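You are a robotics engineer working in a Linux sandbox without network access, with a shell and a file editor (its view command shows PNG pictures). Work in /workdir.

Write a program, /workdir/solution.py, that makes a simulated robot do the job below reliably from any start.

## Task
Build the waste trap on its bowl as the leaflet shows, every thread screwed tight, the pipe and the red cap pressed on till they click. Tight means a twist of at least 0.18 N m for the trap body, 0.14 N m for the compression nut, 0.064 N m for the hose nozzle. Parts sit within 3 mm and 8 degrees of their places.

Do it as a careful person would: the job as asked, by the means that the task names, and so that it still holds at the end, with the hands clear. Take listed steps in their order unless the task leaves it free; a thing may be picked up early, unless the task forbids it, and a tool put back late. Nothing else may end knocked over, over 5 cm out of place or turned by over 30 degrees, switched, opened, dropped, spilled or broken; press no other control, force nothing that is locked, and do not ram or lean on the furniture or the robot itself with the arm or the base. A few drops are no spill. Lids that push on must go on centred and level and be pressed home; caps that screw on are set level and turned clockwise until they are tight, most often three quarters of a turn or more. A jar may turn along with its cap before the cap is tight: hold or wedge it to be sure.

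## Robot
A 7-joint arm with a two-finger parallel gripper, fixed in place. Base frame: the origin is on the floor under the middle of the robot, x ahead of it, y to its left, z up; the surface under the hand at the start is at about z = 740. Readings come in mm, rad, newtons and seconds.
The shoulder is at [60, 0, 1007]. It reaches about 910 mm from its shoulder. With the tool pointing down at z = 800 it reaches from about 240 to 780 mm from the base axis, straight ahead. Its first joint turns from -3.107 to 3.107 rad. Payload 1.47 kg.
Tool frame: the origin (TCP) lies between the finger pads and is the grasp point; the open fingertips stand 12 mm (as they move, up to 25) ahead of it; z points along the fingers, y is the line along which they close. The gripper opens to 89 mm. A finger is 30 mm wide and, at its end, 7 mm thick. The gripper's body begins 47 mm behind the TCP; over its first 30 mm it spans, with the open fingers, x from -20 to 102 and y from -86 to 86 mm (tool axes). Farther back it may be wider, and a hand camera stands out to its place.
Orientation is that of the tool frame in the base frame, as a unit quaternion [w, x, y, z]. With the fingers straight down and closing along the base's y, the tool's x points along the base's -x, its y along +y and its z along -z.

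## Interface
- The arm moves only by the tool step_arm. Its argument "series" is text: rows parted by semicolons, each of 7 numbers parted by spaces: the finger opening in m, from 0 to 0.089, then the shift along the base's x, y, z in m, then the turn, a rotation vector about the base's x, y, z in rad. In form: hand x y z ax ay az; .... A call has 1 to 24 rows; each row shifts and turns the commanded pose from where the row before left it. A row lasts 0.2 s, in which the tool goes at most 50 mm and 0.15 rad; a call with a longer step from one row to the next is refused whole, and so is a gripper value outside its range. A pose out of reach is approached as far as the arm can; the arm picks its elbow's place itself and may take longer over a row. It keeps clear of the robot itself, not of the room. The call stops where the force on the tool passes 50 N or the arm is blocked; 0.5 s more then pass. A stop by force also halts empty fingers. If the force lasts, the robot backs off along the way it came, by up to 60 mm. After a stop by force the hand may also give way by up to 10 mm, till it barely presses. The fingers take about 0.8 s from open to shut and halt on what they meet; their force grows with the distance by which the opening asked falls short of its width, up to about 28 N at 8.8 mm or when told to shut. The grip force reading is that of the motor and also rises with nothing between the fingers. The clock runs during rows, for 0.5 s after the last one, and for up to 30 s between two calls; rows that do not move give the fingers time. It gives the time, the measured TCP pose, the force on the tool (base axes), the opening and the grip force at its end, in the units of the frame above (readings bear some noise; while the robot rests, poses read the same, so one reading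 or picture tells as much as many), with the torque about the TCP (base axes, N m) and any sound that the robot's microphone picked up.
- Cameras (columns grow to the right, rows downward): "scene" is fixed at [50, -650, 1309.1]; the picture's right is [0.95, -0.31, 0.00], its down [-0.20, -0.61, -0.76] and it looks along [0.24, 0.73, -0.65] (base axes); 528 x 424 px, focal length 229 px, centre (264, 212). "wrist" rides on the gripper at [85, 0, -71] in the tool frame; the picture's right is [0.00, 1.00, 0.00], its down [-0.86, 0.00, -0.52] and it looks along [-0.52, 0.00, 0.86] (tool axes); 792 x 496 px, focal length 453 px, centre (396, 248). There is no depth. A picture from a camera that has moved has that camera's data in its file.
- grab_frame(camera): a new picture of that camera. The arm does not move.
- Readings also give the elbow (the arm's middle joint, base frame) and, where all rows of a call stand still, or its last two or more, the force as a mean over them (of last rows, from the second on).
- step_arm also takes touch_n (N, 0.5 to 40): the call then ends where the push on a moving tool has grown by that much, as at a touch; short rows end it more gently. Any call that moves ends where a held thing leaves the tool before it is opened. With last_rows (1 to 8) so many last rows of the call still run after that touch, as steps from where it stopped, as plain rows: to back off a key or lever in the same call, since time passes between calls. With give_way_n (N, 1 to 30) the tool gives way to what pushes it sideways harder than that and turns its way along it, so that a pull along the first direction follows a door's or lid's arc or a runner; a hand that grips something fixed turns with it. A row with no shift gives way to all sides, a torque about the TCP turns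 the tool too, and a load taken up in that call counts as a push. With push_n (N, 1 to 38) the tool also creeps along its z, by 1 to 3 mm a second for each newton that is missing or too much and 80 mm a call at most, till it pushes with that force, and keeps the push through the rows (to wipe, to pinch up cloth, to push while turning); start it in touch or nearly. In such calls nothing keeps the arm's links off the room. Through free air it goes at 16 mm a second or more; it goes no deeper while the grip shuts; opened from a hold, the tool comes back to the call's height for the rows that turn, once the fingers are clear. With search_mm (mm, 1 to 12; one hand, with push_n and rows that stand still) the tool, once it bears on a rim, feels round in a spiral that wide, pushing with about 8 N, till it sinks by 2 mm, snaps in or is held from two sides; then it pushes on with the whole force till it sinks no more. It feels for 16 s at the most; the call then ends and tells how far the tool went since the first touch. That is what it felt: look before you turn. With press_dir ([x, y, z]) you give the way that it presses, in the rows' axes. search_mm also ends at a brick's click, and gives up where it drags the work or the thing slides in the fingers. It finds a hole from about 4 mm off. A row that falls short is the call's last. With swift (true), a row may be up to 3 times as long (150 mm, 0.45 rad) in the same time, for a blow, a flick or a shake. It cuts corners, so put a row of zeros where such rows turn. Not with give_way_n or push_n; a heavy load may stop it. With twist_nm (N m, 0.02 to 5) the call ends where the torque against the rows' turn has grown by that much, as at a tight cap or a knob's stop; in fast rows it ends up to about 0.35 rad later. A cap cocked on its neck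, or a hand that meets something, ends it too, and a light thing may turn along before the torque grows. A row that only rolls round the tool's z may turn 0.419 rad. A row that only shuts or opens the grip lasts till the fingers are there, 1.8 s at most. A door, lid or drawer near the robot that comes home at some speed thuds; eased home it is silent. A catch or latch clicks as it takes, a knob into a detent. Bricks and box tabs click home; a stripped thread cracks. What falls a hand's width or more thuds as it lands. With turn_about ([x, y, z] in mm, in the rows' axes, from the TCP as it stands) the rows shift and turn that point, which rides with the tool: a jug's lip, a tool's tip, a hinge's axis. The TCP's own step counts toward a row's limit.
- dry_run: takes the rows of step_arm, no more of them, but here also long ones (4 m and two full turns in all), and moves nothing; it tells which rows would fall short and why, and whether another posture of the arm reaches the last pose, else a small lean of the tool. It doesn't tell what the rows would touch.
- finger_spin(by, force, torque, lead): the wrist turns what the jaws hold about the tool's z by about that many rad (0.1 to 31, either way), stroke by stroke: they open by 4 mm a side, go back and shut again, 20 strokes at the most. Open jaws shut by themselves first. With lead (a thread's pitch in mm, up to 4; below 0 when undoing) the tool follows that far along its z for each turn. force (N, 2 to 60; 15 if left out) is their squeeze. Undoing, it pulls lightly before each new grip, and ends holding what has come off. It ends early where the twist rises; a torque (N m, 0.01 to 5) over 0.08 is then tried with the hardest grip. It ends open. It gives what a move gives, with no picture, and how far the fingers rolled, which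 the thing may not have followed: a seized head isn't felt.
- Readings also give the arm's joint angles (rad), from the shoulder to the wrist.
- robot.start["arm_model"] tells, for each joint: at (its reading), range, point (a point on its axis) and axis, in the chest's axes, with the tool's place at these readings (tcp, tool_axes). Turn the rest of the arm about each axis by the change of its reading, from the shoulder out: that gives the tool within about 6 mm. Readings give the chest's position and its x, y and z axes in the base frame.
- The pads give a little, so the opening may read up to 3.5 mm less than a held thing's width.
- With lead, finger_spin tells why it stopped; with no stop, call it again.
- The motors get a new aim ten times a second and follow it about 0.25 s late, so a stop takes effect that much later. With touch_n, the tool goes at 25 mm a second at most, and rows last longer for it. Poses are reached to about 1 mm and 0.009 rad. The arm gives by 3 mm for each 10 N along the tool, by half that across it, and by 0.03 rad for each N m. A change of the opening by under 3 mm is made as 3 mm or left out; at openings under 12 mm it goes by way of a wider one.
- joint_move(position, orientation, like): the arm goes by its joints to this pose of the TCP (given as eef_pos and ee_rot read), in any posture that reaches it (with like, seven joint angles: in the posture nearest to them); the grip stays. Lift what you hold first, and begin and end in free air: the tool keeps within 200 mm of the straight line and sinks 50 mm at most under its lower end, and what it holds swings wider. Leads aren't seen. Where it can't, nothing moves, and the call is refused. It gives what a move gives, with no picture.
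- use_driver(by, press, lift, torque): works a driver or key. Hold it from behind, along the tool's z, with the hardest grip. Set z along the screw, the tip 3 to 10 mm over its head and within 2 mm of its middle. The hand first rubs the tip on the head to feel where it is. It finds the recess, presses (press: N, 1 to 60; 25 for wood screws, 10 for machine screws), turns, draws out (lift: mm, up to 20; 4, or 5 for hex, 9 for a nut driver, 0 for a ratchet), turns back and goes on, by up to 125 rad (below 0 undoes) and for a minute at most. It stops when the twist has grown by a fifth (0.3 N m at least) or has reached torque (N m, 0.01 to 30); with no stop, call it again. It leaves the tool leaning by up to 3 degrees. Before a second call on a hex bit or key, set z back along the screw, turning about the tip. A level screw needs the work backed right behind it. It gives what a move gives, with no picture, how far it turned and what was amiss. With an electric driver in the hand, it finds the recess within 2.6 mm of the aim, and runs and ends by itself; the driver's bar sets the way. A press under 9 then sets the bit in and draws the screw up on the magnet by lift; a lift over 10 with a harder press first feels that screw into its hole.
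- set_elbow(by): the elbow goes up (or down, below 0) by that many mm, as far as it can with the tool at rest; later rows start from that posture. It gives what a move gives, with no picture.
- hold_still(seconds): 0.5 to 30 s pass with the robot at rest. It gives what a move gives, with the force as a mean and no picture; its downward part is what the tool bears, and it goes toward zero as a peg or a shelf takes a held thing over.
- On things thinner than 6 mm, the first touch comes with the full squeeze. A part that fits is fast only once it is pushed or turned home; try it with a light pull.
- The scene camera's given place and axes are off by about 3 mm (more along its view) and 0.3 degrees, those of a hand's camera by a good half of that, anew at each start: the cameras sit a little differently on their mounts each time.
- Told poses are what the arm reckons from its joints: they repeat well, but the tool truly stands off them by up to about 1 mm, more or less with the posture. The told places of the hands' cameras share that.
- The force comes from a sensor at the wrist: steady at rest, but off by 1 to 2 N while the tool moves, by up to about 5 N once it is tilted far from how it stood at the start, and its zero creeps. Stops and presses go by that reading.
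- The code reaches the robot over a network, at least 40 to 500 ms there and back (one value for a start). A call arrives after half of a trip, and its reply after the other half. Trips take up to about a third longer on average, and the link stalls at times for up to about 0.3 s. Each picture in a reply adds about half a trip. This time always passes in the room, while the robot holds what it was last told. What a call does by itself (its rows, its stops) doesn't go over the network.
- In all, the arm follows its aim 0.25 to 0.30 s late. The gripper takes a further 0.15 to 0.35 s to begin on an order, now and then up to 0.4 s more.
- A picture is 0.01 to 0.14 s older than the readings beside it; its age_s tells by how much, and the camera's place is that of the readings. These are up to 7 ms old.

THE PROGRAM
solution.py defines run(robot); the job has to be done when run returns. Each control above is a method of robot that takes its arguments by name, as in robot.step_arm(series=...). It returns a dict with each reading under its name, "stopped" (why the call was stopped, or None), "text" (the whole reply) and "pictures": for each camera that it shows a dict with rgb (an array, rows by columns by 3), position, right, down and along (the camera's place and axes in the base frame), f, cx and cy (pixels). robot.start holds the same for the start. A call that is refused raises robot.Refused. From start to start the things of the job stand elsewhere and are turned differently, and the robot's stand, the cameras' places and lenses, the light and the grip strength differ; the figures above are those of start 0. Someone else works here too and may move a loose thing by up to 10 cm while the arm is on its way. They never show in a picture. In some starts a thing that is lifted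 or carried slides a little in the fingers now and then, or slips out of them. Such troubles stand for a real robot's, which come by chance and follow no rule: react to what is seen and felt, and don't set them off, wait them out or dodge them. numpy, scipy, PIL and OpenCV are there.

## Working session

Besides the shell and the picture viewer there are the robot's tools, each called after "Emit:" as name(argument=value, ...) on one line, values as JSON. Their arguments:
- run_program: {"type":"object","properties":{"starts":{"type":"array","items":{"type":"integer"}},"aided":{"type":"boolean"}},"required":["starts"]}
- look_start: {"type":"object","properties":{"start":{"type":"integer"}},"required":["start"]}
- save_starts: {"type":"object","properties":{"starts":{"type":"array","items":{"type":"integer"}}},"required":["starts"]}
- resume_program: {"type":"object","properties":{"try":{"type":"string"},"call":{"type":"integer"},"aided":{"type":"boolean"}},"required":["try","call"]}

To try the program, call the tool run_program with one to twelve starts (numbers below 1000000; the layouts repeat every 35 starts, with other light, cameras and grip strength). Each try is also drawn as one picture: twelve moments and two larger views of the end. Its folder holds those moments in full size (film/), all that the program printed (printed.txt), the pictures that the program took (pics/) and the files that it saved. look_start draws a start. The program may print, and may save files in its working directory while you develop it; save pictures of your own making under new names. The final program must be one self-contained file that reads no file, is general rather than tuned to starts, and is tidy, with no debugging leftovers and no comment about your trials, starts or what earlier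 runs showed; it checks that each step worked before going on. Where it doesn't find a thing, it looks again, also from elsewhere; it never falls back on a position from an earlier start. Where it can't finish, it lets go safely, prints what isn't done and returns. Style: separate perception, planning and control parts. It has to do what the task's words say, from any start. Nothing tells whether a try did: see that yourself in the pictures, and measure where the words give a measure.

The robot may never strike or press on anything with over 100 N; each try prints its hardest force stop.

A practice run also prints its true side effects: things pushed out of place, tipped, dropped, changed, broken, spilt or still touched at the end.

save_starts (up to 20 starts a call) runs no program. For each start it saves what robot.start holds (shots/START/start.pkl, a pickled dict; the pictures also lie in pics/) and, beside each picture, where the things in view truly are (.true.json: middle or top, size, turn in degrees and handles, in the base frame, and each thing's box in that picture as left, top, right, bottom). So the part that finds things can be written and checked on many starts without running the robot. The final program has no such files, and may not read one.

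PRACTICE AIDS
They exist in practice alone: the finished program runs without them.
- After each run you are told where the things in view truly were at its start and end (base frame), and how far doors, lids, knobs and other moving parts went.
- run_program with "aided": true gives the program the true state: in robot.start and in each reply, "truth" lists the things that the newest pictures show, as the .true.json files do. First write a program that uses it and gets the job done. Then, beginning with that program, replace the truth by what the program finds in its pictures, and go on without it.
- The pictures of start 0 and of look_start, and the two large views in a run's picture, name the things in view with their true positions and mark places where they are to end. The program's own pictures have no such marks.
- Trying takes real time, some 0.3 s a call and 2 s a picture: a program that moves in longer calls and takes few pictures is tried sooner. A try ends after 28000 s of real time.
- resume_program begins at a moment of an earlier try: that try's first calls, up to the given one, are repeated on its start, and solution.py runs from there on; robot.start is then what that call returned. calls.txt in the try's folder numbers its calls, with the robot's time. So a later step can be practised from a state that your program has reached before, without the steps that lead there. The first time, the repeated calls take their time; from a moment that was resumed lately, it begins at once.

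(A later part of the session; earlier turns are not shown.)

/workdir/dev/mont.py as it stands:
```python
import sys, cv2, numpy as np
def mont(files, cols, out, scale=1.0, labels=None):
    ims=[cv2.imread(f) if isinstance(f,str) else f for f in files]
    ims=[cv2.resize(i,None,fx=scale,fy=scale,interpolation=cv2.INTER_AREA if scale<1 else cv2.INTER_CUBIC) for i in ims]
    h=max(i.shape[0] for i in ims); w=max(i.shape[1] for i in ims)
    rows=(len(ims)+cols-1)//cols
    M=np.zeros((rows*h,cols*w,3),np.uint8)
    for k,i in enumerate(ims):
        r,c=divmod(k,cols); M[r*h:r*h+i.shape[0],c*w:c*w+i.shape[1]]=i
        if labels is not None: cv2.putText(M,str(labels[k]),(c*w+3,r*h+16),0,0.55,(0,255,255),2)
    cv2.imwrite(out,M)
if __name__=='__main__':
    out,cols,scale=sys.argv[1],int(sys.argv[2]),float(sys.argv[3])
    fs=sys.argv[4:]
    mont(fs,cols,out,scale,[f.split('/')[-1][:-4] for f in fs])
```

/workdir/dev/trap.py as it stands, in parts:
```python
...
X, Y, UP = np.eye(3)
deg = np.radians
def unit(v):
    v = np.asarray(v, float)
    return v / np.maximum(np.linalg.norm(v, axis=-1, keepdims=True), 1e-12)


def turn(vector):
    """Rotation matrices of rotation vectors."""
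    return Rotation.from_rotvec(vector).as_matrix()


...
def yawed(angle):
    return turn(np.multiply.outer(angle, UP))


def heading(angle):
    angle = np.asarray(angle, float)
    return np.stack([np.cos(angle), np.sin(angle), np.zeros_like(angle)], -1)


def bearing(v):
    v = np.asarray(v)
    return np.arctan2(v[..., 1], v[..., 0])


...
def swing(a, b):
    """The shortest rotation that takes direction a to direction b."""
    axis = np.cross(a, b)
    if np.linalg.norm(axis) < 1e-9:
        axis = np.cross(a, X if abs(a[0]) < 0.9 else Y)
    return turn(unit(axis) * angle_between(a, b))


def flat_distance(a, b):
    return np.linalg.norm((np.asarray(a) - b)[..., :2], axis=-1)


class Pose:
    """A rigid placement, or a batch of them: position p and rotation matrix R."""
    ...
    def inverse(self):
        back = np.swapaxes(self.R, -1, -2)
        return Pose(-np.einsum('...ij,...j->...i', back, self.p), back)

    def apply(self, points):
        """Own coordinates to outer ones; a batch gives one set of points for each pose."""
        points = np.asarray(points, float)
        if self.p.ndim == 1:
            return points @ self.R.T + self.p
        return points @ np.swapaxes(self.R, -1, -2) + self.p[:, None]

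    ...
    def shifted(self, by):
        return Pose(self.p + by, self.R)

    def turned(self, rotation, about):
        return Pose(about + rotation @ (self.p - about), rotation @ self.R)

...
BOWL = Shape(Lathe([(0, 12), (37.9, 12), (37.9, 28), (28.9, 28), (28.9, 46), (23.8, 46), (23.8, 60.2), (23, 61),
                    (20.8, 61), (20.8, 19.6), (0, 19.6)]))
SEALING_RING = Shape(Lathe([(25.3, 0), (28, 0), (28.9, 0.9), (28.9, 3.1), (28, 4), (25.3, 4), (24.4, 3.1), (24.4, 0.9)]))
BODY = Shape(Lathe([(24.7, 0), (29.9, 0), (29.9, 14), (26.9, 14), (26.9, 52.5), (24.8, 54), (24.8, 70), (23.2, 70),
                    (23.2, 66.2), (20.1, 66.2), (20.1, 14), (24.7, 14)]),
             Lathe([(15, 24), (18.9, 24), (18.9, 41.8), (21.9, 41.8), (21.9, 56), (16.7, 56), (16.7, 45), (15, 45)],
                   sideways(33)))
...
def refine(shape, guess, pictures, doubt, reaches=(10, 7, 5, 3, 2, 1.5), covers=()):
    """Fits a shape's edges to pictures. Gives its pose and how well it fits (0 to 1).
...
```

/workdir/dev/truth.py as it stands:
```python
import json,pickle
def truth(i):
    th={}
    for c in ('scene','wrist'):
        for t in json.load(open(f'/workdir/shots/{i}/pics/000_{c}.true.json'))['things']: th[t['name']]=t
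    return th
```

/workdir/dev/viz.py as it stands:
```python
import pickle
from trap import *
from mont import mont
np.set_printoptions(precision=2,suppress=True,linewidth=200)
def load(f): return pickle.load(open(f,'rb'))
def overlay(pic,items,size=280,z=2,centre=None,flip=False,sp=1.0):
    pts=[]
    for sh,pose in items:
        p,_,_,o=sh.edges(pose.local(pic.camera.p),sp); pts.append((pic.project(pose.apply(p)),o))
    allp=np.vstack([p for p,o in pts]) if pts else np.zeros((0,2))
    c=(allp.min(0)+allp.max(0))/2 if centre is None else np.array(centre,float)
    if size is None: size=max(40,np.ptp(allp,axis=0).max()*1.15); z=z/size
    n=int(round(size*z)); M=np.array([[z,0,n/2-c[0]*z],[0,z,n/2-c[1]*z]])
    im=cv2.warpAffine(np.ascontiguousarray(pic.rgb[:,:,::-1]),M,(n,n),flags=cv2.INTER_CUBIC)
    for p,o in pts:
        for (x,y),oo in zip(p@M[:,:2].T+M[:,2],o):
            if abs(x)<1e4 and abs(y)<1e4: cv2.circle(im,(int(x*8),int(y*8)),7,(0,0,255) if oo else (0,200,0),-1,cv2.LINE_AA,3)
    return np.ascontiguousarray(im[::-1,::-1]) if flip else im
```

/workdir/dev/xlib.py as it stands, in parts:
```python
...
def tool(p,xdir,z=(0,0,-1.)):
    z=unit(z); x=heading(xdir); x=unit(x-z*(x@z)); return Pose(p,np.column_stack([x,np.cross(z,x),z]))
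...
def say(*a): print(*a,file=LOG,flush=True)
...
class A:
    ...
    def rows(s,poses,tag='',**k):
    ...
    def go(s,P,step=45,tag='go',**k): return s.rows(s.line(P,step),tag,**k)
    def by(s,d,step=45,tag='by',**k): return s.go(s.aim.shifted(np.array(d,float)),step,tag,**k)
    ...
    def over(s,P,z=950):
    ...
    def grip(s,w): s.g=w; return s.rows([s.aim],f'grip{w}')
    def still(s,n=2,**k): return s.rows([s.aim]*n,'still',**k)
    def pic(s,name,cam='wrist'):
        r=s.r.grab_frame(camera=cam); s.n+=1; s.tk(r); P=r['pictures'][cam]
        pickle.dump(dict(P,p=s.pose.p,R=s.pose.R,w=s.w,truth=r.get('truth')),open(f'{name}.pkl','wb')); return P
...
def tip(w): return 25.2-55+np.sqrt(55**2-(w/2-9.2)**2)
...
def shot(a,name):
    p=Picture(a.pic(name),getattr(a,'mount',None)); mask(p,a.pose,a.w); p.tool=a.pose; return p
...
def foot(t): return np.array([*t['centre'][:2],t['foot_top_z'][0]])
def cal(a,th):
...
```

View /workdir/out/a.png

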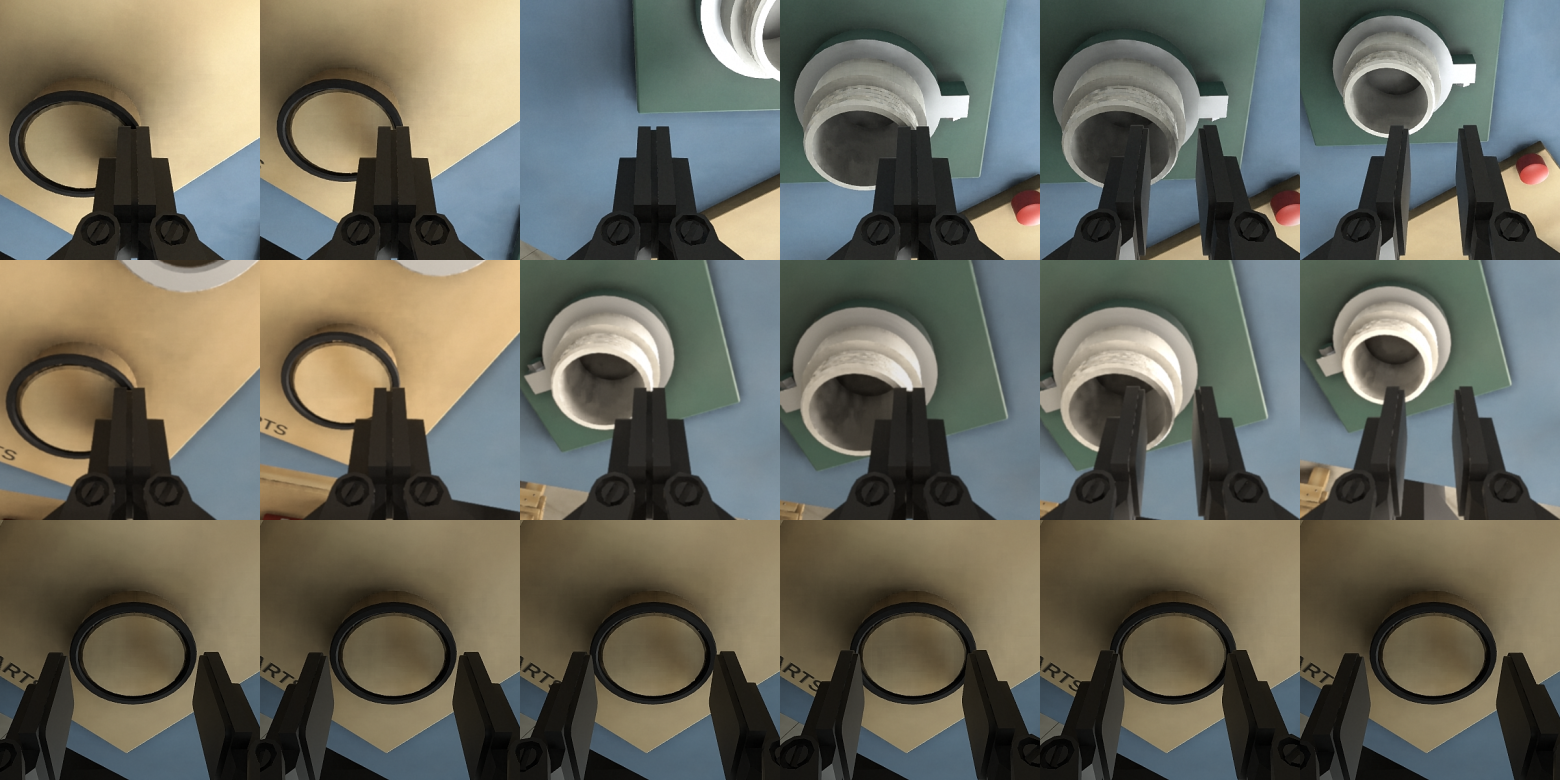

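```bash
cd /workdir && cat > solution.py <<'EOF'
import sys; sys.path.insert(0,'/workdir/dev')
from xlib import *
from truth import truth
import os
def tr(t): return t['centre'],t['yaw'],t['tilt']
def run(robot):
    st=int(os.getcwd().split('start')[-1]); th=truth(st); a=A(robot); a.truth.update(th)
    a.mount,bowl=pickle.load(open(f'/workdir/runs/{"011" if st==8 else "009"}_start{st}/cal.pk','rb'))
    n,shape,w='sealing ring',SEALING_RING,58
    def look(dy,z=0):
        c=foot(a.truth[n]); yw=deg((a.truth[n]['yaw']+dy-bearing(c)*57.3+15)%30-15)+bearing(c); a.g=w+8; a.over(tool(c+[0,0,tip(w)+35],yw),z=z); p=shot(a,'x'); c=foot(a.truth[n])
        yw=deg((a.truth[n]['yaw']+dy-yw*57.2958+15)%30-15)+yw
        P,q=refine(shape,Pose([*c[:2],766]),[p],(5,0.4,1e-4,0.1)); say('ring',P.p,q,tr(a.truth[n])); return P,yw
    if st in(14,7):
        if st==14:
            for g in (56.4,56.2,56,55.8,55.6,55.4,55.2,55):
                a.grip(62); a.grip(g); w1=a.w; a.grip(50); a.grip(g); say('== res',g,w1,a.w)
        for k,(dy,gs) in enumerate([(15,[56]),(15,[53,56]),(16.5,[56]),(15,[55.6]),(8,[52,56]),(15,[52,55.6])]):
            P,yw=look(dy,900 if k==0 else 0)
            T=tool(P.p+[0,0,-8+tip(w)],yw)
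            a.go(T.shifted([0,0,10])); a.go(T,step=5); a.still(1); s=''
            for g in gs: a.grip(g); s+=f' {a.w}/{a.last["finger_force"]}/{a.f}'
            a.by([0,0,20],step=5); shot(a,f's{k}'); say('==',dy,gs,s,a.w,a.last['finger_force'],tr(a.truth[n]))
            if a.truth[n]['centre'][2]>775:
                a.by([10,0,0],step=10); a.by([-20,0,0],step=20); a.by([10,0,0],step=10); a.still(20); shot(a,f'b{k}'); say('==     shaken',a.w,a.last['finger_force'],tr(a.truth[n]))
                a.by([0,0,768.5-a.truth[n]['centre'][2]],step=4,touch_n=2)
            a.grip(w+8); a.pic('x')
        return
    for k,(roll,cmd,dy) in enumerate([(0,7,15),(20,7,15),(35,7,15),(20,4,15),(35,3,15)] if st==8 else [(10,8,0),(25,7,0),(35,6,0),(25,3,0),(45,6,15)]):
        P,yw=look(dy,900 if k==0 else 0); a.g=15
        T=tool(P.p+[0,0,2],yw); out=T.R[:,1]; E=T.p+out*18.9
        R=turn(T.R[:,0]*deg(roll))@T.R
        if R[2,1]>0: R=turn(-T.R[:,0]*deg(roll))@T.R
        T=Pose(E+R[:,1]*4.5-R[:,2]*tip(9),R)
        a.go(T.shifted([0,0,12])); a.still(1); a.go(T.shifted([0,0,2]),step=3); a.go(T.shifted([0,0,-5]),step=1,touch_n=1.5); say('   touch',a.pose.p-T.p)
        a.by([0,0,3*np.sin(deg(roll))-0.5]); a.grip(cmd); shot(a,f's{k}'); s=f'{a.w}/{a.last["finger_force"]}/{a.f}'
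        a.by([0,0,20],step=5); a.still(10); shot(a,f'b{k}'); say('==',roll,cmd,s,a.w,a.last['finger_force'],tr(a.truth[n]))
        if a.truth[n]['centre'][2]>775: a.by([0,0,-20],step=4,touch_n=2)
        a.grip(15); a.by([0,0,20]); a.pic('x')
EOF
```

```text
(no output)
```

Emit:
run_program(starts=[8,12,14,7], aided=true)

```text
start 8: the program ran to its end; ended at 92 s after 78 calls; force stops 0; side effects: none; picture: runs/014_start8/film.png
truly, at the start (base frame, mm): trap bowl stand middle [358.0, 354.0, 770.0], turned 7.0 degrees; sealing ring middle [162.0, 489.0, 768.0], turned -41.0 degrees; compression washer middle [87.0, 555.0, 769.0], turned -41.0 degrees; flat washer middle [520.0, 72.0, 768.0], turned -49.0 degrees; trap body middle [298.0, 614.0, 787.0], turned 60.0 degrees; compression nut middle [121.0, 666.0, 761.0], turned -167.0 degrees; inlet pipe middle [587.0, 200.0, 797.0], turned -49.0 degrees; hose nozzle middle [609.0, 84.0, 769.0], turned -46.0 degrees; blanking cap middle [553.0, 325.0, 758.0], turned -112.0 degrees; trap leaflet middle [567.0, 585.0, 873.0], turned -49.0 degrees; inlet parts board middle [533.0, 164.0, 759.0], turned -49.0 degrees
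truly, at the end (base frame, mm): trap bowl stand middle [358.0, 354.0, 770.0], turned 7.0 degrees; sealing ring middle [160.0, 491.0, 768.0], turned -47.0 degrees; compression washer middle [85.0, 557.0, 769.0], turned -41.0 degrees; trap body middle [297.0, 615.0, 787.0], turned 59.0 degrees; compression nut middle [120.0, 668.0, 761.0], turned -168.0 degrees; inlet pipe middle [587.0, 200.0, 797.0], turned -49.0 degrees; hose nozzle middle [609.0, 84.0, 769.0], turned -46.0 degrees; trap parts board middle [169.0, 576.0, 754.0], turned -42.0 degrees; trap leaflet middle [567.0, 585.0, 873.0], turned -49.0 degrees

start 12: the program ran to its end; ended at 104 s after 77 calls; force stops 0; side effects: none; picture: runs/014_start12/film.png
truly, at the start (base frame, mm): trap bowl stand middle [254.0, 420.0, 770.0], turned 170.0 degrees; sealing ring middle [36.0, 578.0, 768.0], turned -59.0 degrees; compression washer middle [-14.0, 664.0, 769.0], turned -59.0 degrees; flat washer middle [544.0, 102.0, 768.0], turned -41.0 degrees; trap body middle [218.0, 630.0, 787.0], turned 39.0 degrees; compression nut middle [114.0, 630.0, 761.0], turned 102.0 degrees; inlet pipe middle [594.0, 237.0, 797.0], turned -41.0 degrees; hose nozzle middle [527.0, 184.0, 769.0], turned 75.0 degrees; blanking cap middle [497.0, 309.0, 758.0], turned -144.0 degrees; trap parts board middle [71.0, 657.0, 754.0], turned -59.0 degrees
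truly, at the end (base frame, mm): trap bowl stand middle [254.0, 420.0, 770.0], turned 170.0 degrees; sealing ring middle [46.0, 578.0, 766.0], turned -58.0 degrees; compression washer middle [-15.0, 665.0, 769.0], turned -60.0 degrees; flat washer middle [544.0, 102.0, 768.0], turned -41.0 degrees; trap body middle [217.0, 630.0, 787.0], turned 39.0 degrees; compression nut middle [113.0, 631.0, 761.0], turned 102.0 degrees; inlet pipe middle [594.0, 237.0, 797.0], turned -41.0 degrees; hose nozzle middle [527.0, 184.0, 769.0], turned 75.0 degrees; blanking cap middle [497.0, 309.0, 758.0], turned -144.0 degrees; trap parts board middle [70.0, 657.0, 754.0], turned -60.0 degrees

start 14: the program ran to its end; ended at 144 s after 125 calls; force stops 0; side effects: none; picture: runs/014_start14/film.png
truly, at the start (base frame, mm): trap bowl stand middle [301.0, 327.0, 770.0], turned -49.0 degrees; sealing ring middle [97.0, 448.0, 768.0], turned -47.0 degrees; compression washer middle [29.0, 522.0, 769.0], turned -47.0 degrees; flat washer middle [484.0, 37.0, 768.0], turned -50.0 degrees; trap body middle [260.0, 550.0, 787.0], turned -63.0 degrees; compression nut middle [98.0, 666.0, 761.0], turned 159.0 degrees; inlet pipe middle [554.0, 163.0, 797.0], turned -50.0 degrees; hose nozzle middle [484.0, 140.0, 769.0], turned -63.0 degrees; blanking cap middle [489.0, 242.0, 758.0], turned -71.0 degrees; trap parts board middle [115.0, 533.0, 754.0], turned -47.0 degrees; trap leaflet middle [470.0, 602.0, 873.0], turned -48.0 degrees; inlet parts board middle [499.0, 128.0, 759.0], turned -50.0 degrees
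truly, at the end (base frame, mm): trap bowl stand middle [301.0, 327.0, 770.0], turned -49.0 degrees; sealing ring middle [94.0, 449.0, 768.0], turned -50.0 degrees; compression washer middle [28.0, 523.0, 769.0], turned -48.0 degrees; flat washer middle [484.0, 37.0, 768.0], turned -50.0 degrees; trap body middle [259.0, 549.0, 787.0], turned -63.0 degrees; compression nut middle [98.0, 666.0, 761.0], turned 158.0 degrees; inlet pipe middle [554.0, 163.0, 797.0], turned -50.0 degrees; hose nozzle middle [484.0, 140.0, 769.0], turned -63.0 degrees; blanking cap middle [489.0, 242.0, 758.0], turned -71.0 degrees; trap parts board middle [113.0, 533.0, 754.0], turned -48.0 degrees; trap leaflet middle [470.0, 602.0, 873.0], turned -48.0 degrees

start 7: the program ran to its end; ended at 119 s after 93 calls; force stops 0; side effects: none; picture: runs/014_start7/film.png
truly, at the start (base frame, mm): trap bowl stand middle [361.0, 350.0, 770.0], turned -149.0 degrees; sealing ring middle [114.0, 448.0, 768.0], turned -44.0 degrees; compression washer middle [43.0, 518.0, 769.0], turned -44.0 degrees; flat washer middle [512.0, 58.0, 768.0], turned -56.0 degrees; trap body middle [279.0, 551.0, 787.0], turned -109.0 degrees; compression nut middle [117.0, 634.0, 761.0], turned 135.0 degrees; inlet pipe middle [549.0, 154.0, 771.0], turned 126.0 degrees; hose nozzle middle [492.0, 128.0, 769.0], turned 147.0 degrees; blanking cap middle [402.0, 115.0, 758.0], turned -62.0 degrees; trap parts board middle [127.0, 533.0, 754.0], turned -44.0 degrees
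truly, at the end (base frame, mm): trap bowl stand middle [361.0, 350.0, 770.0], turned -149.0 degrees; sealing ring middle [116.0, 447.0, 768.0], turned -48.0 degrees; compression washer middle [43.0, 517.0, 769.0], turned -44.0 degrees; flat washer middle [512.0, 58.0, 768.0], turned -56.0 degrees; trap body middle [280.0, 551.0, 787.0], turned -109.0 degrees; compression nut middle [117.0, 633.0, 761.0], turned 135.0 degrees; inlet pipe middle [549.0, 154.0, 771.0], turned 126.0 degrees; hose nozzle middle [492.0, 128.0, 769.0], turned 147.0 degrees; blanking cap middle [402.0, 115.0, 758.0], turned -62.0 degrees; trap parts board middle [128.0, 532.0, 754.0], turned -44.0 degrees
```

```bash
cd /workdir && for s in 8 12 14 7; do echo $s; grep -E '==|touch ' runs/014_start$s/log.txt | cut -c1-170; done; cd dev; python3 -c "
from viz import *
import os
ims=[]
for s in (8,12):
  for j in range(5):
    f=f'../runs/014_start{s}/b{j}.pkl'
    ims.append(np.ascontiguousarray(load(f)['rgb'][96:496,196:596,::-1]) if os.path.exists(f) else np.zeros((400,400,3),np.uint8))
mont(ims,5,'../out/a.png',0.65)
"
```

```text
8
   touch [-0.06 -0.04  0.44]
== 0 7 6.8/0.0/[ 0.08 -0.09  1.59] 6.8 0.0 ([162.0, 490.0, 768.0], -41.0, 0)
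   touch [ 0.14 -0.1  -1.2 ]
== 20 7 7.5/3.3/[-0.73  0.35  1.44] 7.5 3.5 ([162.0, 489.0, 787.0], -40.0, 1)
   touch [-0.92  0.2  -2.06]
== 35 7 7.1/19.7/[-0.21 -0.58  1.77] 7.1 0.1 ([159.0, 490.0, 768.0], -42.0, 3)
   touch [ 0.01 -0.08 -1.19]
== 20 4 7.5/10.0/[-0.06  0.1   1.08] 7.5 10.0 ([159.0, 489.0, 788.0], -42.0, 2)
   touch [ 0.   -0.05 -2.04]
== 35 3 7.1/23.8/[-0.27 -0.26  1.86] 7.1 23.0 ([160.0, 490.0, 788.0], -46.0, 3)
12
   touch [-0.06  0.22 -0.07]
== 10 8 8.8/0.1/[-0.28 -0.08  0.72] 8.8 0.2 ([36.0, 578.0, 768.0], -59.0, 0)
   touch [ 0.55  0.07 -1.48]
== 25 7 7.9/2.4/[-0.03 -0.27  0.59] 7.9 3.0 ([35.0, 578.0, 788.0], -60.0, 2)
   touch [ 0.01 -0.19 -1.75]
== 35 6 7.7/16.4/[-0.2   0.63  1.06] 7.3 16.0 ([35.0, 578.0, 788.0], -58.0, 4)
   touch [-0.12 -0.38 -1.39]
== 25 3 4.0/0.1/[-0.45  0.18  0.35] 4.0 0.1 ([45.0, 578.0, 766.0], -58.0, 26)
   touch [-0.17  0.1  -3.22]
== 45 6 5.5/0.0/[-0.22  0.24 -0.36] 5.5 0.0 ([46.0, 578.0, 766.0], -58.0, 26)
14
== res 56.4 56.1 56.1
== res 56.2 56.1 56.1
== res 56 56.1 56.1
== res 55.8 56.1 56.1
== res 55.6 56.1 56.1
== res 55.4 54.9 54.9
== res 55.2 54.9 54.9
== res 55 54.9 54.9
== 15 [56]  56.1/0.1/[-0.09  0.11  0.36] 56.1 0.1 ([96.0, 448.0, 784.0], -47.0, 0)
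==     shaken 56.1 0.1 ([96.0, 448.0, 782.0], -47.0, 0)
== 15 [53, 56]  56.1/6.9/[ 0.06 -0.05  0.29] 56.1/6.6/[ 0.24 -0.01  0.23] 56.4 0.1 ([95.0, 449.0, 768.0], -47.0, 0)
== 16.5 [56]  56.4/0.1/[ 0.03 -0.03  0.17] 56.4 0.1 ([95.0, 449.0, 781.0], -47.0, 0)
==     shaken 56.4 0.0 ([94.0, 448.0, 781.0], -47.0, 0)
== 15 [55.6]  56.1/0.9/[ 0.02 -0.13  0.32] 56.1 0.7 ([94.0, 448.0, 788.0], -47.0, 0)
==     shaken 56.1 1.4 ([94.0, 448.0, 788.0], -47.0, 0)
== 8 [52, 56]  56.7/13.5/[-0.09 -0.08  0.38] 56.7/1.2/[-0.12 -0.04  0.29] 56.4 0.0 ([94.0, 449.0, 786.0], -50.0, 1)
==     shaken 56.1 0.2 ([95.0, 449.0, 768.0], -50.0, 0)
== 15 [52, 55.6]  55.5/11.3/[ 0.05 -0.22  0.26] 56.1/1.6/[ 0.06 -0.22  0.25] 56.1 0.7 ([94.0, 449.0, 788.0], -50.0, 0)
==     shaken 56.1 1.3 ([94.0, 449.0, 788.0], -50.0, 0)
7
== 15 [56]  55.9/0.3/[0.03 0.04 0.12] 55.9 0.7 ([115.0, 448.0, 788.0], -44.0, 0)
==     shaken 55.9 0.7 ([114.0, 448.0, 788.0], -44.0, 0)
== 15 [53, 56]  55.9/6.9/[-0.16  0.24  0.29] 55.9/7.4/[-0.15  0.22  0.29] 56.2 0.0 ([114.0, 447.0, 768.0], -44.0, 0)
== 16.5 [56]  56.2/0.1/[-0.22  0.35  0.52] 56.2 0.0 ([115.0, 448.0, 781.0], -43.0, 0)
==     shaken 56.2 0.2 ([115.0, 448.0, 781.0], -43.0, 0)
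== 15 [55.6]  55.9/1.6/[ 0.1  -0.13  0.6 ] 55.5 0.1 ([115.0, 448.0, 780.0], -43.0, 0)
==     shaken 55.1 0.1 ([115.0, 448.0, 768.0], -43.0, 0)
== 8 [52, 56]  56.2/10.6/[0.15 0.06 0.8 ] 56.2/1.4/[0.25 0.02 0.79] 55.9 0.1 ([115.0, 447.0, 785.0], -48.0, 1)
==     shaken 55.5 0.1 ([115.0, 446.0, 768.0], -48.0, 2)
== 15 [52, 55.6]  55.9/10.3/[-0.25  0.15  0.44] 55.9/0.4/[-0.25  0.15  0.44] 55.9 0.0 ([115.0, 447.0, 787.0], -46.0, 1)
==     shaken 55.9 0.2 ([115.0, 447.0, 788.0], -46.0, 1)
```

View /workdir/out/a.png

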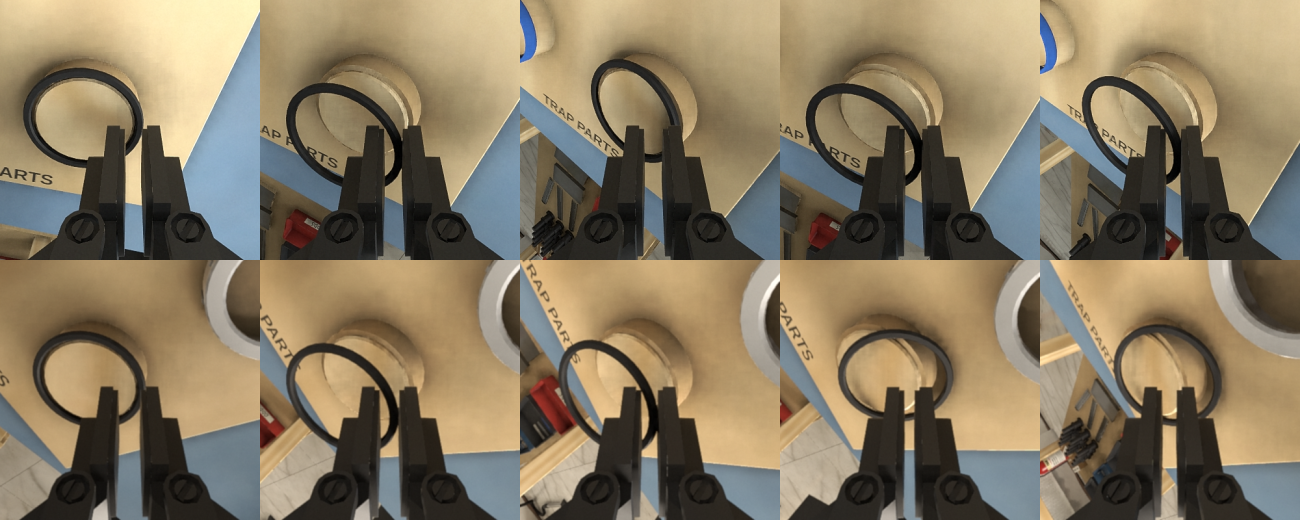

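```bash
cd /workdir && cat >> dev/xlib.py <<'EOF'
def tr(t): return t['centre'],t['yaw'],t['tilt'],t['foot_top_z']
def setup(robot):
    import os
    from truth import truth
    st=int(os.getcwd().split('start')[-1].split('_')[0]); th=truth(st); a=A(robot); a.truth={**th,**a.truth}; a.st=st
    a.mount,bowl=pickle.load(open(f'/workdir/runs/{"011" if st==8 else "009"}_start{st}/cal.pk','rb')); a.g=a.w
    return a
OFF={'trap body':(13,np.pi/2),'inlet pipe':(24.5,np.pi)}
def guess(a,n):
    t=a.truth[n]; p=foot(t); y=deg(t['yaw'])
    if n in OFF: y+=OFF[n][1]; p=p-heading(y)*OFF[n][0]
    return Pose(p,yawed(y))
def seen(a,n,shape,dz,yw=None,name='x',doubt=(4,0.5,1e-4,0.2),covers=()):
    """hover with TCP dz over the foot of n, look, refine"""
    for k in range(3):
        G=guess(a,n); y=bearing(G.p-[60,0,0]) if yw is None else yw(G)
        a.over(tool(G.p+[0,0,dz],y),z=0 if flat_distance(G.p,a.aim.p)<30 else 1010); p=shot(a,name); G2=guess(a,n)
        if np.linalg.norm(G2.p-G.p)<8: break
    P,q=refine(shape,G2,[p],doubt,covers=covers); say('== seen',n,P.p,np.degrees(P.yaw).round(1),round(q,2),tr(a.truth[n])); return P,y
def inhand(a,shape,hold,name='h',doubt=(1,1,0.02,0.05)):
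    p=shot(a,name); P,q=refine(shape,a.pose@hold,[p],doubt,reaches=(7,5,3,2,1.5)); h=a.pose.inverse()@P; say('== hold',h.p,'was',hold.p,'tilt',np.degrees(P.tilt).round(1),round(q,2)); return h,p
EOF
cat > solution.py <<'EOF'
import sys; sys.path.insert(0,'/workdir/dev')
from xlib import *
def bowl(a,p,covers):
    G=guess(a,'trap bowl stand'); B,q=refine(BOWL,G,[p],(3,0.5,1e-4,0.1),covers=covers); say('== bowl',B.p,round(q,2),G.p); return Pose(B.p,G.R)
def hover(a,shape,hold,dz,R,name):
    for k in range(3):
        B=guess(a,'trap bowl stand'); G=Pose(B.p+[0,0,dz],R(B))@hold.inverse(); a.over(G,z=0 if flat_distance(G.p,a.aim.p)<30 else 950)
        hold,p=inhand(a,shape,hold,name)
        if np.linalg.norm(guess(a,'trap bowl stand').p-B.p)<5: break
    return hold,bowl(a,p,[(shape,a.pose@hold)])
def ring(a,lean):
    n,shape='sealing ring',SEALING_RING; a.g=15; roll=22
    P,yw=seen(a,n,shape,60)
    T=tool(P.p+[0,0,2],yw); out=T.R[:,1]; E=T.p+out*19.6
    R=turn(-T.R[:,0]*deg(roll))@T.R
    if R[2,1]>0: R=turn(T.R[:,0]*deg(roll))@T.R
    T=Pose(E+R[:,1]*4-R[:,2]*tip(9),R)
    a.go(T.shifted([0,0,12])); a.go(T.shifted([0,0,2]),step=3); a.go(T.shifted([0,0,-5]),step=1,touch_n=1.5); say('   touch',a.pose.p-T.p)
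    a.by([0,0,0.6]); a.grip(4); hold=a.pose.inverse()@P; a.by([0,0,20],step=5); a.by([0,0,30])
    hold,_=inhand(a,shape,hold,'r0',(1.5,1,0.05,0.1))
    P=a.pose@hold; R=swing(P.axis,UP)@P.R; R=yawed(bearing(guess(a,'trap bowl stand').p)-bearing(P.p))@R
    side=unit(((Pose(P.p,R)@hold.inverse()).apply([0,0,25])-P.p)*[1,1,0]); R=turn(np.cross(side,UP)*deg(lean))@R
    hold,B=hover(a,shape,hold,61+15,lambda B:R,'r1'); P=a.pose@hold
    a.by(B.p+[0,0,66]-P.p,step=5); a.still(1); shot(a,'r2'); a.by([0,0,-14],step=1,touch_n=1.5); shot(a,'r3'); say('== down',a.w,a.f,tr(a.truth[n]))
    a.grip(15); shot(a,'r4'); say('== open',tr(a.truth[n])); a.by([0,0,40]); shot(a,'r5'); say('== end',tr(a.truth[n]))
def body(a,dyaw):
    n,shape='trap body',BODY; a.g=70
    P,yw=seen(a,n,shape,70+50)
    a.go(tool(P.p+[0,0,56+tip(49.6)],yw),step=15); a.still(1); a.grip(0); hold=a.pose.inverse()@P; a.by([0,0,20],step=10)
    hold,_=inhand(a,shape,hold,'b0'); rel=a.pose.R.T@P.R
    hold,B=hover(a,shape,hold,61+25,lambda B:tool(B.p,bearing(B.p-[60,0,0])+deg(dyaw)).R@rel,'b1'); P=a.pose@hold
    a.by(B.p+[0,0,66]-P.p,step=5); a.still(1); a.by([0,0,-20],step=1.5,touch_n=4); shot(a,'b2'); say('== down',a.pose.p,(a.pose@hold).p-B.p,a.f,tr(a.truth[n]),tr(a.truth['trap bowl stand']))
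    for k in range(7):
        r=a.rows([a.aim.turned(yawed(-deg(10*i)),a.aim.p) for i in range(1,5)],'turn',push_n=8,twist_nm=0.25); shot(a,f'b{k+3}')
        say('== turn',a.pose.p,a.q[6],a.f,r['wrist_torque'],r['stopped'],tr(a.truth[n]),tr(a.truth['trap bowl stand'])[:2])
        if r['stopped']: break
def run(robot):
    a=setup(robot)
    ring(a,{8:0,12:4,14:7,7:4}[a.st]); body(a,{8:150,12:150,14:150,7:120}[a.st])
EOF
```

```text
(no output)
```

Emit:
run_program(starts=[8,12,14,7], aided=true)

```text
start 8: the program ran to its end; ended at 57 s after 48 calls; force stops 0; side effects: st body is still touched; picture: runs/015_start8/film.png
truly, at the start (base frame, mm): trap bowl stand middle [358.0, 354.0, 770.0], turned 7.0 degrees; sealing ring middle [162.0, 489.0, 768.0], turned -41.0 degrees; compression washer middle [87.0, 555.0, 769.0], turned -41.0 degrees; flat washer middle [520.0, 72.0, 768.0], turned -49.0 degrees; trap body middle [298.0, 614.0, 787.0], turned 60.0 degrees; compression nut middle [121.0, 666.0, 761.0], turned -167.0 degrees; inlet pipe middle [587.0, 200.0, 797.0], turned -49.0 degrees; hose nozzle middle [609.0, 84.0, 769.0], turned -46.0 degrees; blanking cap middle [553.0, 325.0, 758.0], turned -112.0 degrees; trap leaflet middle [567.0, 585.0, 873.0], turned -49.0 degrees; inlet parts board middle [533.0, 164.0, 759.0], turned -49.0 degrees
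truly, at the end (base frame, mm): trap bowl stand middle [358.0, 354.0, 770.0], turned 7.0 degrees; sealing ring middle [358.0, 354.0, 788.0], turned -67.0 degrees; compression washer middle [87.0, 555.0, 769.0], turned -41.0 degrees; trap body middle [371.0, 354.0, 831.0], turned -91.0 degrees; compression nut middle [121.0, 666.0, 761.0], turned -167.0 degrees; inlet parts board middle [533.0, 164.0, 759.0], turned -49.0 degrees; trap leaflet middle [567.0, 585.0, 873.0], turned -49.0 degrees; trap parts board middle [171.0, 575.0, 754.0], turned -41.0 degrees

start 12: the program ran to its end; ended at 67 s after 48 calls; force stops 0; side effects: st body is still touched; picture: runs/015_start12/film.png
truly, at the start (base frame, mm): trap bowl stand middle [254.0, 420.0, 770.0], turned 170.0 degrees; sealing ring middle [36.0, 578.0, 768.0], turned -59.0 degrees; compression washer middle [-14.0, 664.0, 769.0], turned -59.0 degrees; flat washer middle [544.0, 102.0, 768.0], turned -41.0 degrees; trap body middle [218.0, 630.0, 787.0], turned 39.0 degrees; compression nut middle [114.0, 630.0, 761.0], turned 102.0 degrees; inlet pipe middle [594.0, 237.0, 797.0], turned -41.0 degrees; hose nozzle middle [527.0, 184.0, 769.0], turned 75.0 degrees; blanking cap middle [497.0, 309.0, 758.0], turned -144.0 degrees; trap parts board middle [71.0, 657.0, 754.0], turned -59.0 degrees
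truly, at the end (base frame, mm): trap bowl stand middle [254.0, 420.0, 770.0], turned 170.0 degrees; sealing ring middle [254.0, 420.0, 788.0], turned -79.0 degrees; compression washer middle [-14.0, 664.0, 769.0], turned -59.0 degrees; flat washer middle [544.0, 102.0, 768.0], turned -41.0 degrees; trap body middle [266.0, 417.0, 831.0], turned -101.0 degrees; compression nut middle [114.0, 630.0, 761.0], turned 102.0 degrees; inlet pipe middle [594.0, 237.0, 797.0], turned -41.0 degrees; hose nozzle middle [527.0, 184.0, 769.0], turned 75.0 degrees; blanking cap middle [497.0, 309.0, 758.0], turned -144.0 degrees; trap parts board middle [71.0, 657.0, 754.0], turned -59.0 degrees; trap leaflet middle [550.0, 602.0, 873.0], turned -44.0 degrees; inlet parts board middle [545.0, 194.0, 759.0], turned -41.0 degrees

start 14: the program ran to its end; ended at 56 s after 48 calls; force stops 0; side effects: st body is still touched; picture: runs/015_start14/film.png
truly, at the start (base frame, mm): trap bowl stand middle [301.0, 327.0, 770.0], turned -49.0 degrees; sealing ring middle [97.0, 448.0, 768.0], turned -47.0 degrees; compression washer middle [29.0, 522.0, 769.0], turned -47.0 degrees; flat washer middle [484.0, 37.0, 768.0], turned -50.0 degrees; trap body middle [260.0, 550.0, 787.0], turned -63.0 degrees; compression nut middle [98.0, 666.0, 761.0], turned 159.0 degrees; inlet pipe middle [554.0, 163.0, 797.0], turned -50.0 degrees; hose nozzle middle [484.0, 140.0, 769.0], turned -63.0 degrees; blanking cap middle [489.0, 242.0, 758.0], turned -71.0 degrees; trap parts board middle [115.0, 533.0, 754.0], turned -47.0 degrees; trap leaflet middle [470.0, 602.0, 873.0], turned -48.0 degrees; inlet parts board middle [499.0, 128.0, 759.0], turned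 -50.0 degrees
truly, at the end (base frame, mm): trap bowl stand middle [301.0, 326.0, 770.0], turned -49.0 degrees; sealing ring middle [302.0, 327.0, 788.0], turned -80.0 degrees; compression washer middle [29.0, 522.0, 769.0], turned -47.0 degrees; flat washer middle [484.0, 37.0, 768.0], turned -50.0 degrees; trap body middle [294.0, 315.0, 831.0], turned 150.0 degrees; compression nut middle [98.0, 666.0, 761.0], turned 159.0 degrees; inlet pipe middle [554.0, 163.0, 797.0], turned -50.0 degrees; hose nozzle middle [484.0, 140.0, 769.0], turned -63.0 degrees; blanking cap middle [489.0, 242.0, 758.0], turned -71.0 degrees; trap parts board middle [115.0, 533.0, 754.0], turned -47.0 degrees; inlet parts board middle [499.0, 128.0, 759.0], turned -50.0 degrees; trap leaflet middle [470.0, 602.0, 873.0], turned -48.0 degrees

start 7: the program ran to its end; ended at 63 s after 48 calls; force stops 0; side effects: st body is still touched; picture: runs/015_start7/film.png
truly, at the start (base frame, mm): trap bowl stand middle [361.0, 350.0, 770.0], turned -149.0 degrees; sealing ring middle [114.0, 448.0, 768.0], turned -44.0 degrees; compression washer middle [43.0, 518.0, 769.0], turned -44.0 degrees; flat washer middle [512.0, 58.0, 768.0], turned -56.0 degrees; trap body middle [279.0, 551.0, 787.0], turned -109.0 degrees; compression nut middle [117.0, 634.0, 761.0], turned 135.0 degrees; inlet pipe middle [549.0, 154.0, 771.0], turned 126.0 degrees; hose nozzle middle [492.0, 128.0, 769.0], turned 147.0 degrees; blanking cap middle [402.0, 115.0, 758.0], turned -62.0 degrees; trap parts board middle [127.0, 533.0, 754.0], turned -44.0 degrees
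truly, at the end (base frame, mm): trap bowl stand middle [361.0, 350.0, 770.0], turned -149.0 degrees; sealing ring middle [361.0, 350.0, 788.0], turned -81.0 degrees; compression washer middle [43.0, 518.0, 769.0], turned -44.0 degrees; flat washer middle [512.0, 58.0, 768.0], turned -56.0 degrees; trap body middle [349.0, 354.0, 831.0], turned 71.0 degrees; compression nut middle [117.0, 634.0, 761.0], turned 135.0 degrees; inlet pipe middle [549.0, 154.0, 771.0], turned 126.0 degrees; hose nozzle middle [492.0, 128.0, 769.0], turned 147.0 degrees; trap leaflet middle [581.0, 502.0, 873.0], turned -44.0 degrees; inlet parts board middle [535.0, 147.0, 759.0], turned -56.0 degrees; trap parts board middle [127.0, 533.0, 754.0], turned -44.0 degrees
```

```bash
cd /workdir && for s in 8 12 14 7; do echo $s; grep -E '==' runs/015_start$s/log.txt | cut -c1-210; done; cd dev; python3 -c "
from viz import *
import os
ims=[]
for s in (8,12,14,7):
  for j in 'r1 r3 r5 b1 b2 b6'.split():
    f=f'../runs/015_start{s}/{j}.pkl'
    ims.append(np.ascontiguousarray(load(f)['rgb'][46:496,171:621,::-1]) if os.path.exists(f) else np.zeros((400,400,3),np.uint8))
mont(ims,6,'../out/a.png',0.55)
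"
```

```text
8
== seen sealing ring [161.99 488.77 765.95] -41.0 0.49 ([162.0, 489.0, 768.0], -41.0, 0, [766.0, 770.0])
== hold [ -0.41 -21.96  34.11] was [ -0.31 -21.3   34.2 ] tilt 1.0 0.26
== hold [ -0.83 -21.81  33.53] was [ -0.41 -21.96  34.11] tilt 1.1 0.37
== bowl [357.65 353.   740.38] 0.55 [358. 354. 740.]
== down 6.8 [-1.  -0.6  2. ] ([358.0, 354.0, 795.0], -68.0, 11, [786.0, 805.0])
== open ([358.0, 354.0, 795.0], -68.0, 11, [786.0, 805.0])
== end ([358.0, 354.0, 795.0], -68.0, 11, [786.0, 805.0])
== seen trap body [308.83 606.84 752.46] 149.7 0.54 ([298.0, 614.0, 787.0], 60.0, 0, [752.0, 822.0])
== hold [-0.49  0.12 79.36] was [-0.23 -0.48 79.04] tilt 0.0 0.53
== hold [ 0.93  0.09 79.36] was [-0.49  0.12 79.36] tilt 0.6 0.28
== bowl [357.58 353.23 740.38] 0.62 [358. 354. 740.]
== down [358.2 355.  879.4] [-0.08  1.25 59.65] [ 0.1  0.  -0.2] ([360.0, 341.0, 835.0], -170.0, 2, [799.0, 871.0]) ([358.0, 354.0, 770.0], 7.0, 0, [740.0, 801.0])
== turn [359.9 353.5 877.6] -1.869 [-1.1 -4.4  9.3] [-0.12, 0.16, 0.04] None ([351.0, 343.0, 833.0], 149.0, 0, [798.0, 868.0]) ([358.0, 354.0, 770.0], 7.0)
== turn [359.1 352.6 877.3] -1.176 [-3.1 -4.8  8.8] [-0.07, 0.09, 0.05] None ([346.0, 350.0, 833.0], 109.0, 0, [798.0, 868.0]) ([358.0, 354.0, 770.0], 7.0)
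== turn [357.9 352.5 876.9] -0.483 [-4.2 -5.7  7.5] [-0.02, 0.03, 0.04] None ([346.0, 359.0, 833.0], 69.0, 0, [798.0, 868.0]) ([358.0, 354.0, 770.0], 7.0)
== turn [356.6 352.9 876.6] 0.215 [-5.5 -4.1  6.7] [-0.19, 0.21, 0.0] None ([352.0, 366.0, 832.0], 29.0, 0, [797.0, 867.0]) ([358.0, 354.0, 770.0], 7.0)
== turn [356.  354.3 876. ] 0.904 [-6.3 -2.4  6.1] [-0.2, 0.18, 0.03] None ([360.0, 367.0, 832.0], -10.0, 0, [797.0, 867.0]) ([358.0, 354.0, 770.0], 7.0)
== turn [356.6 355.5 876. ] 1.597 [-4.8  1.   5.7] [-0.07, 0.06, 0.04] None ([368.0, 363.0, 832.0], -50.0, 0, [797.0, 867.0]) ([358.0, 354.0, 770.0], 7.0)
== turn [357.6 356.4 875.9] 2.292 [-2.8  1.3  6.4] [-0.12, 0.12, 0.02] None ([371.0, 354.0, 831.0], -91.0, 0, [796.0, 866.0]) ([358.0, 354.0, 770.0], 7.0)
12
== seen sealing ring [ 36.95 578.74 765.59] -59.0 0.43 ([36.0, 578.0, 768.0], -59.0, 0, [766.0, 770.0])
== hold [ -0.57 -21.53  35.26] was [ -0.58 -21.33  34.67] tilt 2.9 0.27
== hold [ -0.19 -22.13  34.63] was [ -0.57 -21.53  35.26] tilt 4.4 0.23
== bowl [254.03 420.77 740.64] 0.48 [254. 420. 740.]
== down 5.9 [ 2.8  4.  -1.1] ([253.0, 420.0, 797.0], -81.0, 14, [785.0, 808.0])
== open ([253.0, 420.0, 795.0], -81.0, 15, [783.0, 807.0])
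== end ([253.0, 420.0, 795.0], -81.0, 15, [783.0, 807.0])
== seen trap body [226.79 620.95 751.91] 129.2 0.52 ([218.0, 630.0, 787.0], 39.0, 0, [752.0, 822.0])
== hold [ 2.15  0.23 79.32] was [ 2.27  1.12 79.37] tilt 0.0 0.5
== hold [ 0.99  0.31 79.94] was [ 2.15  0.23 79.32] tilt 0.8 0.37
== bowl [254.24 419.77 740.38] 0.44 [254. 420. 740.]
== down [254.4 420.  877.7] [-0.52  0.01 57.38] [ 0.9 -1.9 -1.6] ([253.0, 407.0, 834.0], 179.0, 0, [799.0, 869.0]) ([253.0, 420.0, 770.0], 170.0, 0, [740.0, 801.0])
== turn [254.6 419.4 877.1] -1.901 [-3.1 -9.3  9.4] [-0.12, 0.04, 0.03] None ([245.0, 410.0, 833.0], 139.0, 0, [798.0, 868.0]) ([253.0, 420.0, 770.0], 170.0)
== turn [254.3 418.9 877.1] -1.199 [-2.2 -9.4  7.6] [-0.04, 0.04, 0.04] None ([241.0, 418.0, 833.0], 99.0, 0, [798.0, 868.0]) ([254.0, 420.0, 770.0], 170.0)
== turn [253.8 418.7 876.7] -0.508 [-3.4 -8.7  6.2] [-0.23, -0.07, 0.04] None ([242.0, 426.0, 833.0], 59.0, 0, [798.0, 868.0]) ([254.0, 420.0, 770.0], 170.0)
== turn [253.4 418.8 876.4] 0.183 [-4.  -7.8  7.5] [-0.03, 0.05, 0.03] None ([249.0, 432.0, 832.0], 19.0, 0, [797.0, 867.0]) ([254.0, 420.0, 770.0], 170.0)
== turn [253.  419.3 876. ] 0.873 [-3.4 -7.1  5.6] [-0.08, 0.2, 0.03] None ([258.0, 432.0, 832.0], -21.0, 0, [797.0, 867.0]) ([254.0, 420.0, 770.0], 170.0)
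== turn [252.8 420.  875.6] 1.567 [-4.3 -6.6  6.7] [-0.05, 0.03, 0.02] None ([265.0, 426.0, 832.0], -61.0, 0, [797.0, 867.0]) ([254.0, 420.0, 770.0], 170.0)
== turn [253.2 420.4 875.3] 2.265 [-4.  -6.1  6.7] [-0.05, -0.02, 0.03] None ([266.0, 417.0, 831.0], -101.0, 0, [796.0, 866.0]) ([254.0, 420.0, 770.0], 170.0)
14
== seen sealing ring [ 96.72 447.44 766.09] -47.0 0.57 ([97.0, 448.0, 768.0], -47.0, 0, [766.0, 770.0])
== hold [ -0.27 -21.96  33.93] was [ -0.1  -21.43  34.05] tilt 1.5 0.33
== hold [ -0.02 -22.02  33.6 ] was [ -0.27 -21.96  33.93] tilt 5.5 0.4
== bowl [300.27 325.28 740.09] 0.59 [301. 327. 740.]
== down 7.8 [-0.3  0.1  0.5] ([301.0, 327.0, 798.0], -78.0, 8, [791.0, 806.0])
== open ([302.0, 327.0, 788.0], -79.0, 0, [786.0, 790.0])
== end ([302.0, 327.0, 788.0], -79.0, 0, [786.0, 790.0])
== seen trap body [247.56 542.71 752.33] 27.3 0.61 ([260.0, 550.0, 787.0], -63.0, 0, [752.0, 822.0])
== hold [ 0.65  0.03 78.84] was [ 0.26  0.56 78.87] tilt 0.1 0.6
== hold [ 1.62 -1.09 77.83] was [ 0.65  0.03 78.84] tilt 1.3 0.35
== bowl [300.55 325.95 740.12] 0.61 [301. 327. 740.]
== down [303.2 327.4 877.9] [ 1.51  0.26 59.94] [ 2.7 -0.5 -2.2] ([288.0, 331.0, 834.0], 69.0, 0, [799.0, 869.0]) ([301.0, 326.0, 770.0], -49.0, 0, [740.0, 801.0])
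== turn [303.  326.1 877.3] -1.981 [ 0.3 -7.9  7.4] [0.02, 0.01, 0.04] None ([294.0, 338.0, 833.0], 30.0, 0, [798.0, 868.0]) ([301.0, 326.0, 770.0], -49.0)
== turn [302.3 324.8 876.9] -1.279 [-1.3 -9.6  8.6] [-0.03, -0.03, 0.04] None ([303.0, 339.0, 833.0], -10.0, 0, [798.0, 868.0]) ([301.0, 326.0, 770.0], -49.0)
== turn [300.8 324.4 876.6] -0.585 [ -5.5 -11.    9.2] [-0.17, 0.1, 0.05] None ([311.0, 335.0, 833.0], -50.0, 0, [798.0, 868.0]) ([301.0, 326.0, 770.0], -49.0)
== turn [299.4 325.3 876.2] 0.112 [-6.4 -9.   6.8] [-0.16, 0.07, 0.03] None ([314.0, 326.0, 832.0], -90.0, 0, [797.0, 867.0]) ([301.0, 326.0, 770.0], -49.0)
== turn [299.  326.8 875.9] 0.81 [-7.3 -7.3  8.5] [-0.05, 0.04, 0.01] None ([311.0, 318.0, 832.0], -130.0, 0, [797.0, 867.0]) ([301.0, 326.0, 770.0], -49.0)
== turn [299.5 327.9 875.5] 1.506 [-6.8 -2.7  6.9] [0.0, 0.01, 0.02] None ([303.0, 314.0, 832.0], -170.0, 0, [797.0, 867.0]) ([301.0, 326.0, 770.0], -49.0)
== turn [300.5 328.9 875.2] 2.197 [-3.9 -1.5  4.8] [0.0, 0.03, 0.02] None ([294.0, 315.0, 831.0], 150.0, 0, [796.0, 866.0]) ([301.0, 326.0, 770.0], -49.0)
7
== seen sealing ring [115.17 448.33 766.33] -44.0 0.49 ([114.0, 448.0, 768.0], -44.0, 0, [766.0, 770.0])
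== hold [  0.22 -21.58  33.93] was [ -0.19 -21.6   34.24] tilt 2.7 0.36
== hold [  0.64 -22.04  33.97] was [  0.22 -21.58  33.93] tilt 4.5 0.38
== bowl [362.82 350.31 741.19] 0.56 [361. 350. 740.]
== down 7.8 [0.2 0.5 0.6] ([361.0, 351.0, 801.0], -77.0, 6, [795.0, 807.0])
== open ([361.0, 350.0, 796.0], -77.0, 13, [785.0, 806.0])
== end ([361.0, 350.0, 796.0], -77.0, 13, [785.0, 806.0])
== seen trap body [268.47 555.4  753.33] -18.8 0.57 ([279.0, 551.0, 787.0], -109.0, 0, [752.0, 822.0])
== hold [ 0.35  0.93 79.09] was [-0.03 -0.78 78.97] tilt 0.6 0.48
== hold [-0.8   0.62 79.05] was [ 0.35  0.93 79.09] tilt 0.4 0.37
== bowl [362.94 350.2  740.55] 0.55 [361. 350. 740.]
== down [361.6 350.  878.3] [-0.18 -0.42 58.71] [-1.1 -1.8  0. ] ([363.0, 363.0, 834.0], -9.0, 0, [799.0, 869.0]) ([361.0, 350.0, 770.0], -149.0, 0, [740.0, 801.0])
== turn [361.8 350.1 878. ] -1.381 [-4.  -5.9  8.5] [-0.11, 0.07, 0.03] None ([371.0, 358.0, 833.0], -49.0, 0, [798.0, 868.0]) ([361.0, 350.0, 770.0], -149.0)
== turn [361.8 350.2 877.8] -0.688 [-3.6 -5.2  6.3] [-0.05, 0.02, 0.03] None ([374.0, 350.0, 833.0], -89.0, 0, [798.0, 868.0]) ([361.0, 350.0, 770.0], -149.0)
== turn [362.  350.1 877.5] -0.002 [-3.9 -6.   8.4] [-0.06, 0.11, 0.03] None ([371.0, 342.0, 833.0], -129.0, 0, [798.0, 868.0]) ([361.0, 350.0, 770.0], -149.0)
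== turn [362.2 349.8 876.9] 0.689 [-3.7 -5.7  6.3] [-0.07, 0.03, 0.04] None ([364.0, 337.0, 832.0], -169.0, 0, [797.0, 867.0]) ([361.0, 350.0, 770.0], -149.0)
== turn [362.1 349.6 876.6] 1.386 [-3.5 -6.7  8.3] [0.0, 0.09, 0.04] None ([355.0, 338.0, 832.0], 151.0, 0, [797.0, 867.0]) ([361.0, 350.0, 770.0], -149.0)
== turn [361.6 349.5 876.6] 2.087 [-3.2 -5.   6.7] [-0.04, 0.04, 0.04] None ([349.0, 345.0, 832.0], 111.0, 0, [797.0, 867.0]) ([361.0, 350.0, 770.0], -149.0)
== turn [361.4 349.6 876.3] 2.793 [-3.3 -5.   6.4] [-0.02, 0.03, 0.04] None ([349.0, 354.0, 831.0], 71.0, 0, [796.0, 866.0]) ([361.0, 350.0, 770.0], -149.0)
```

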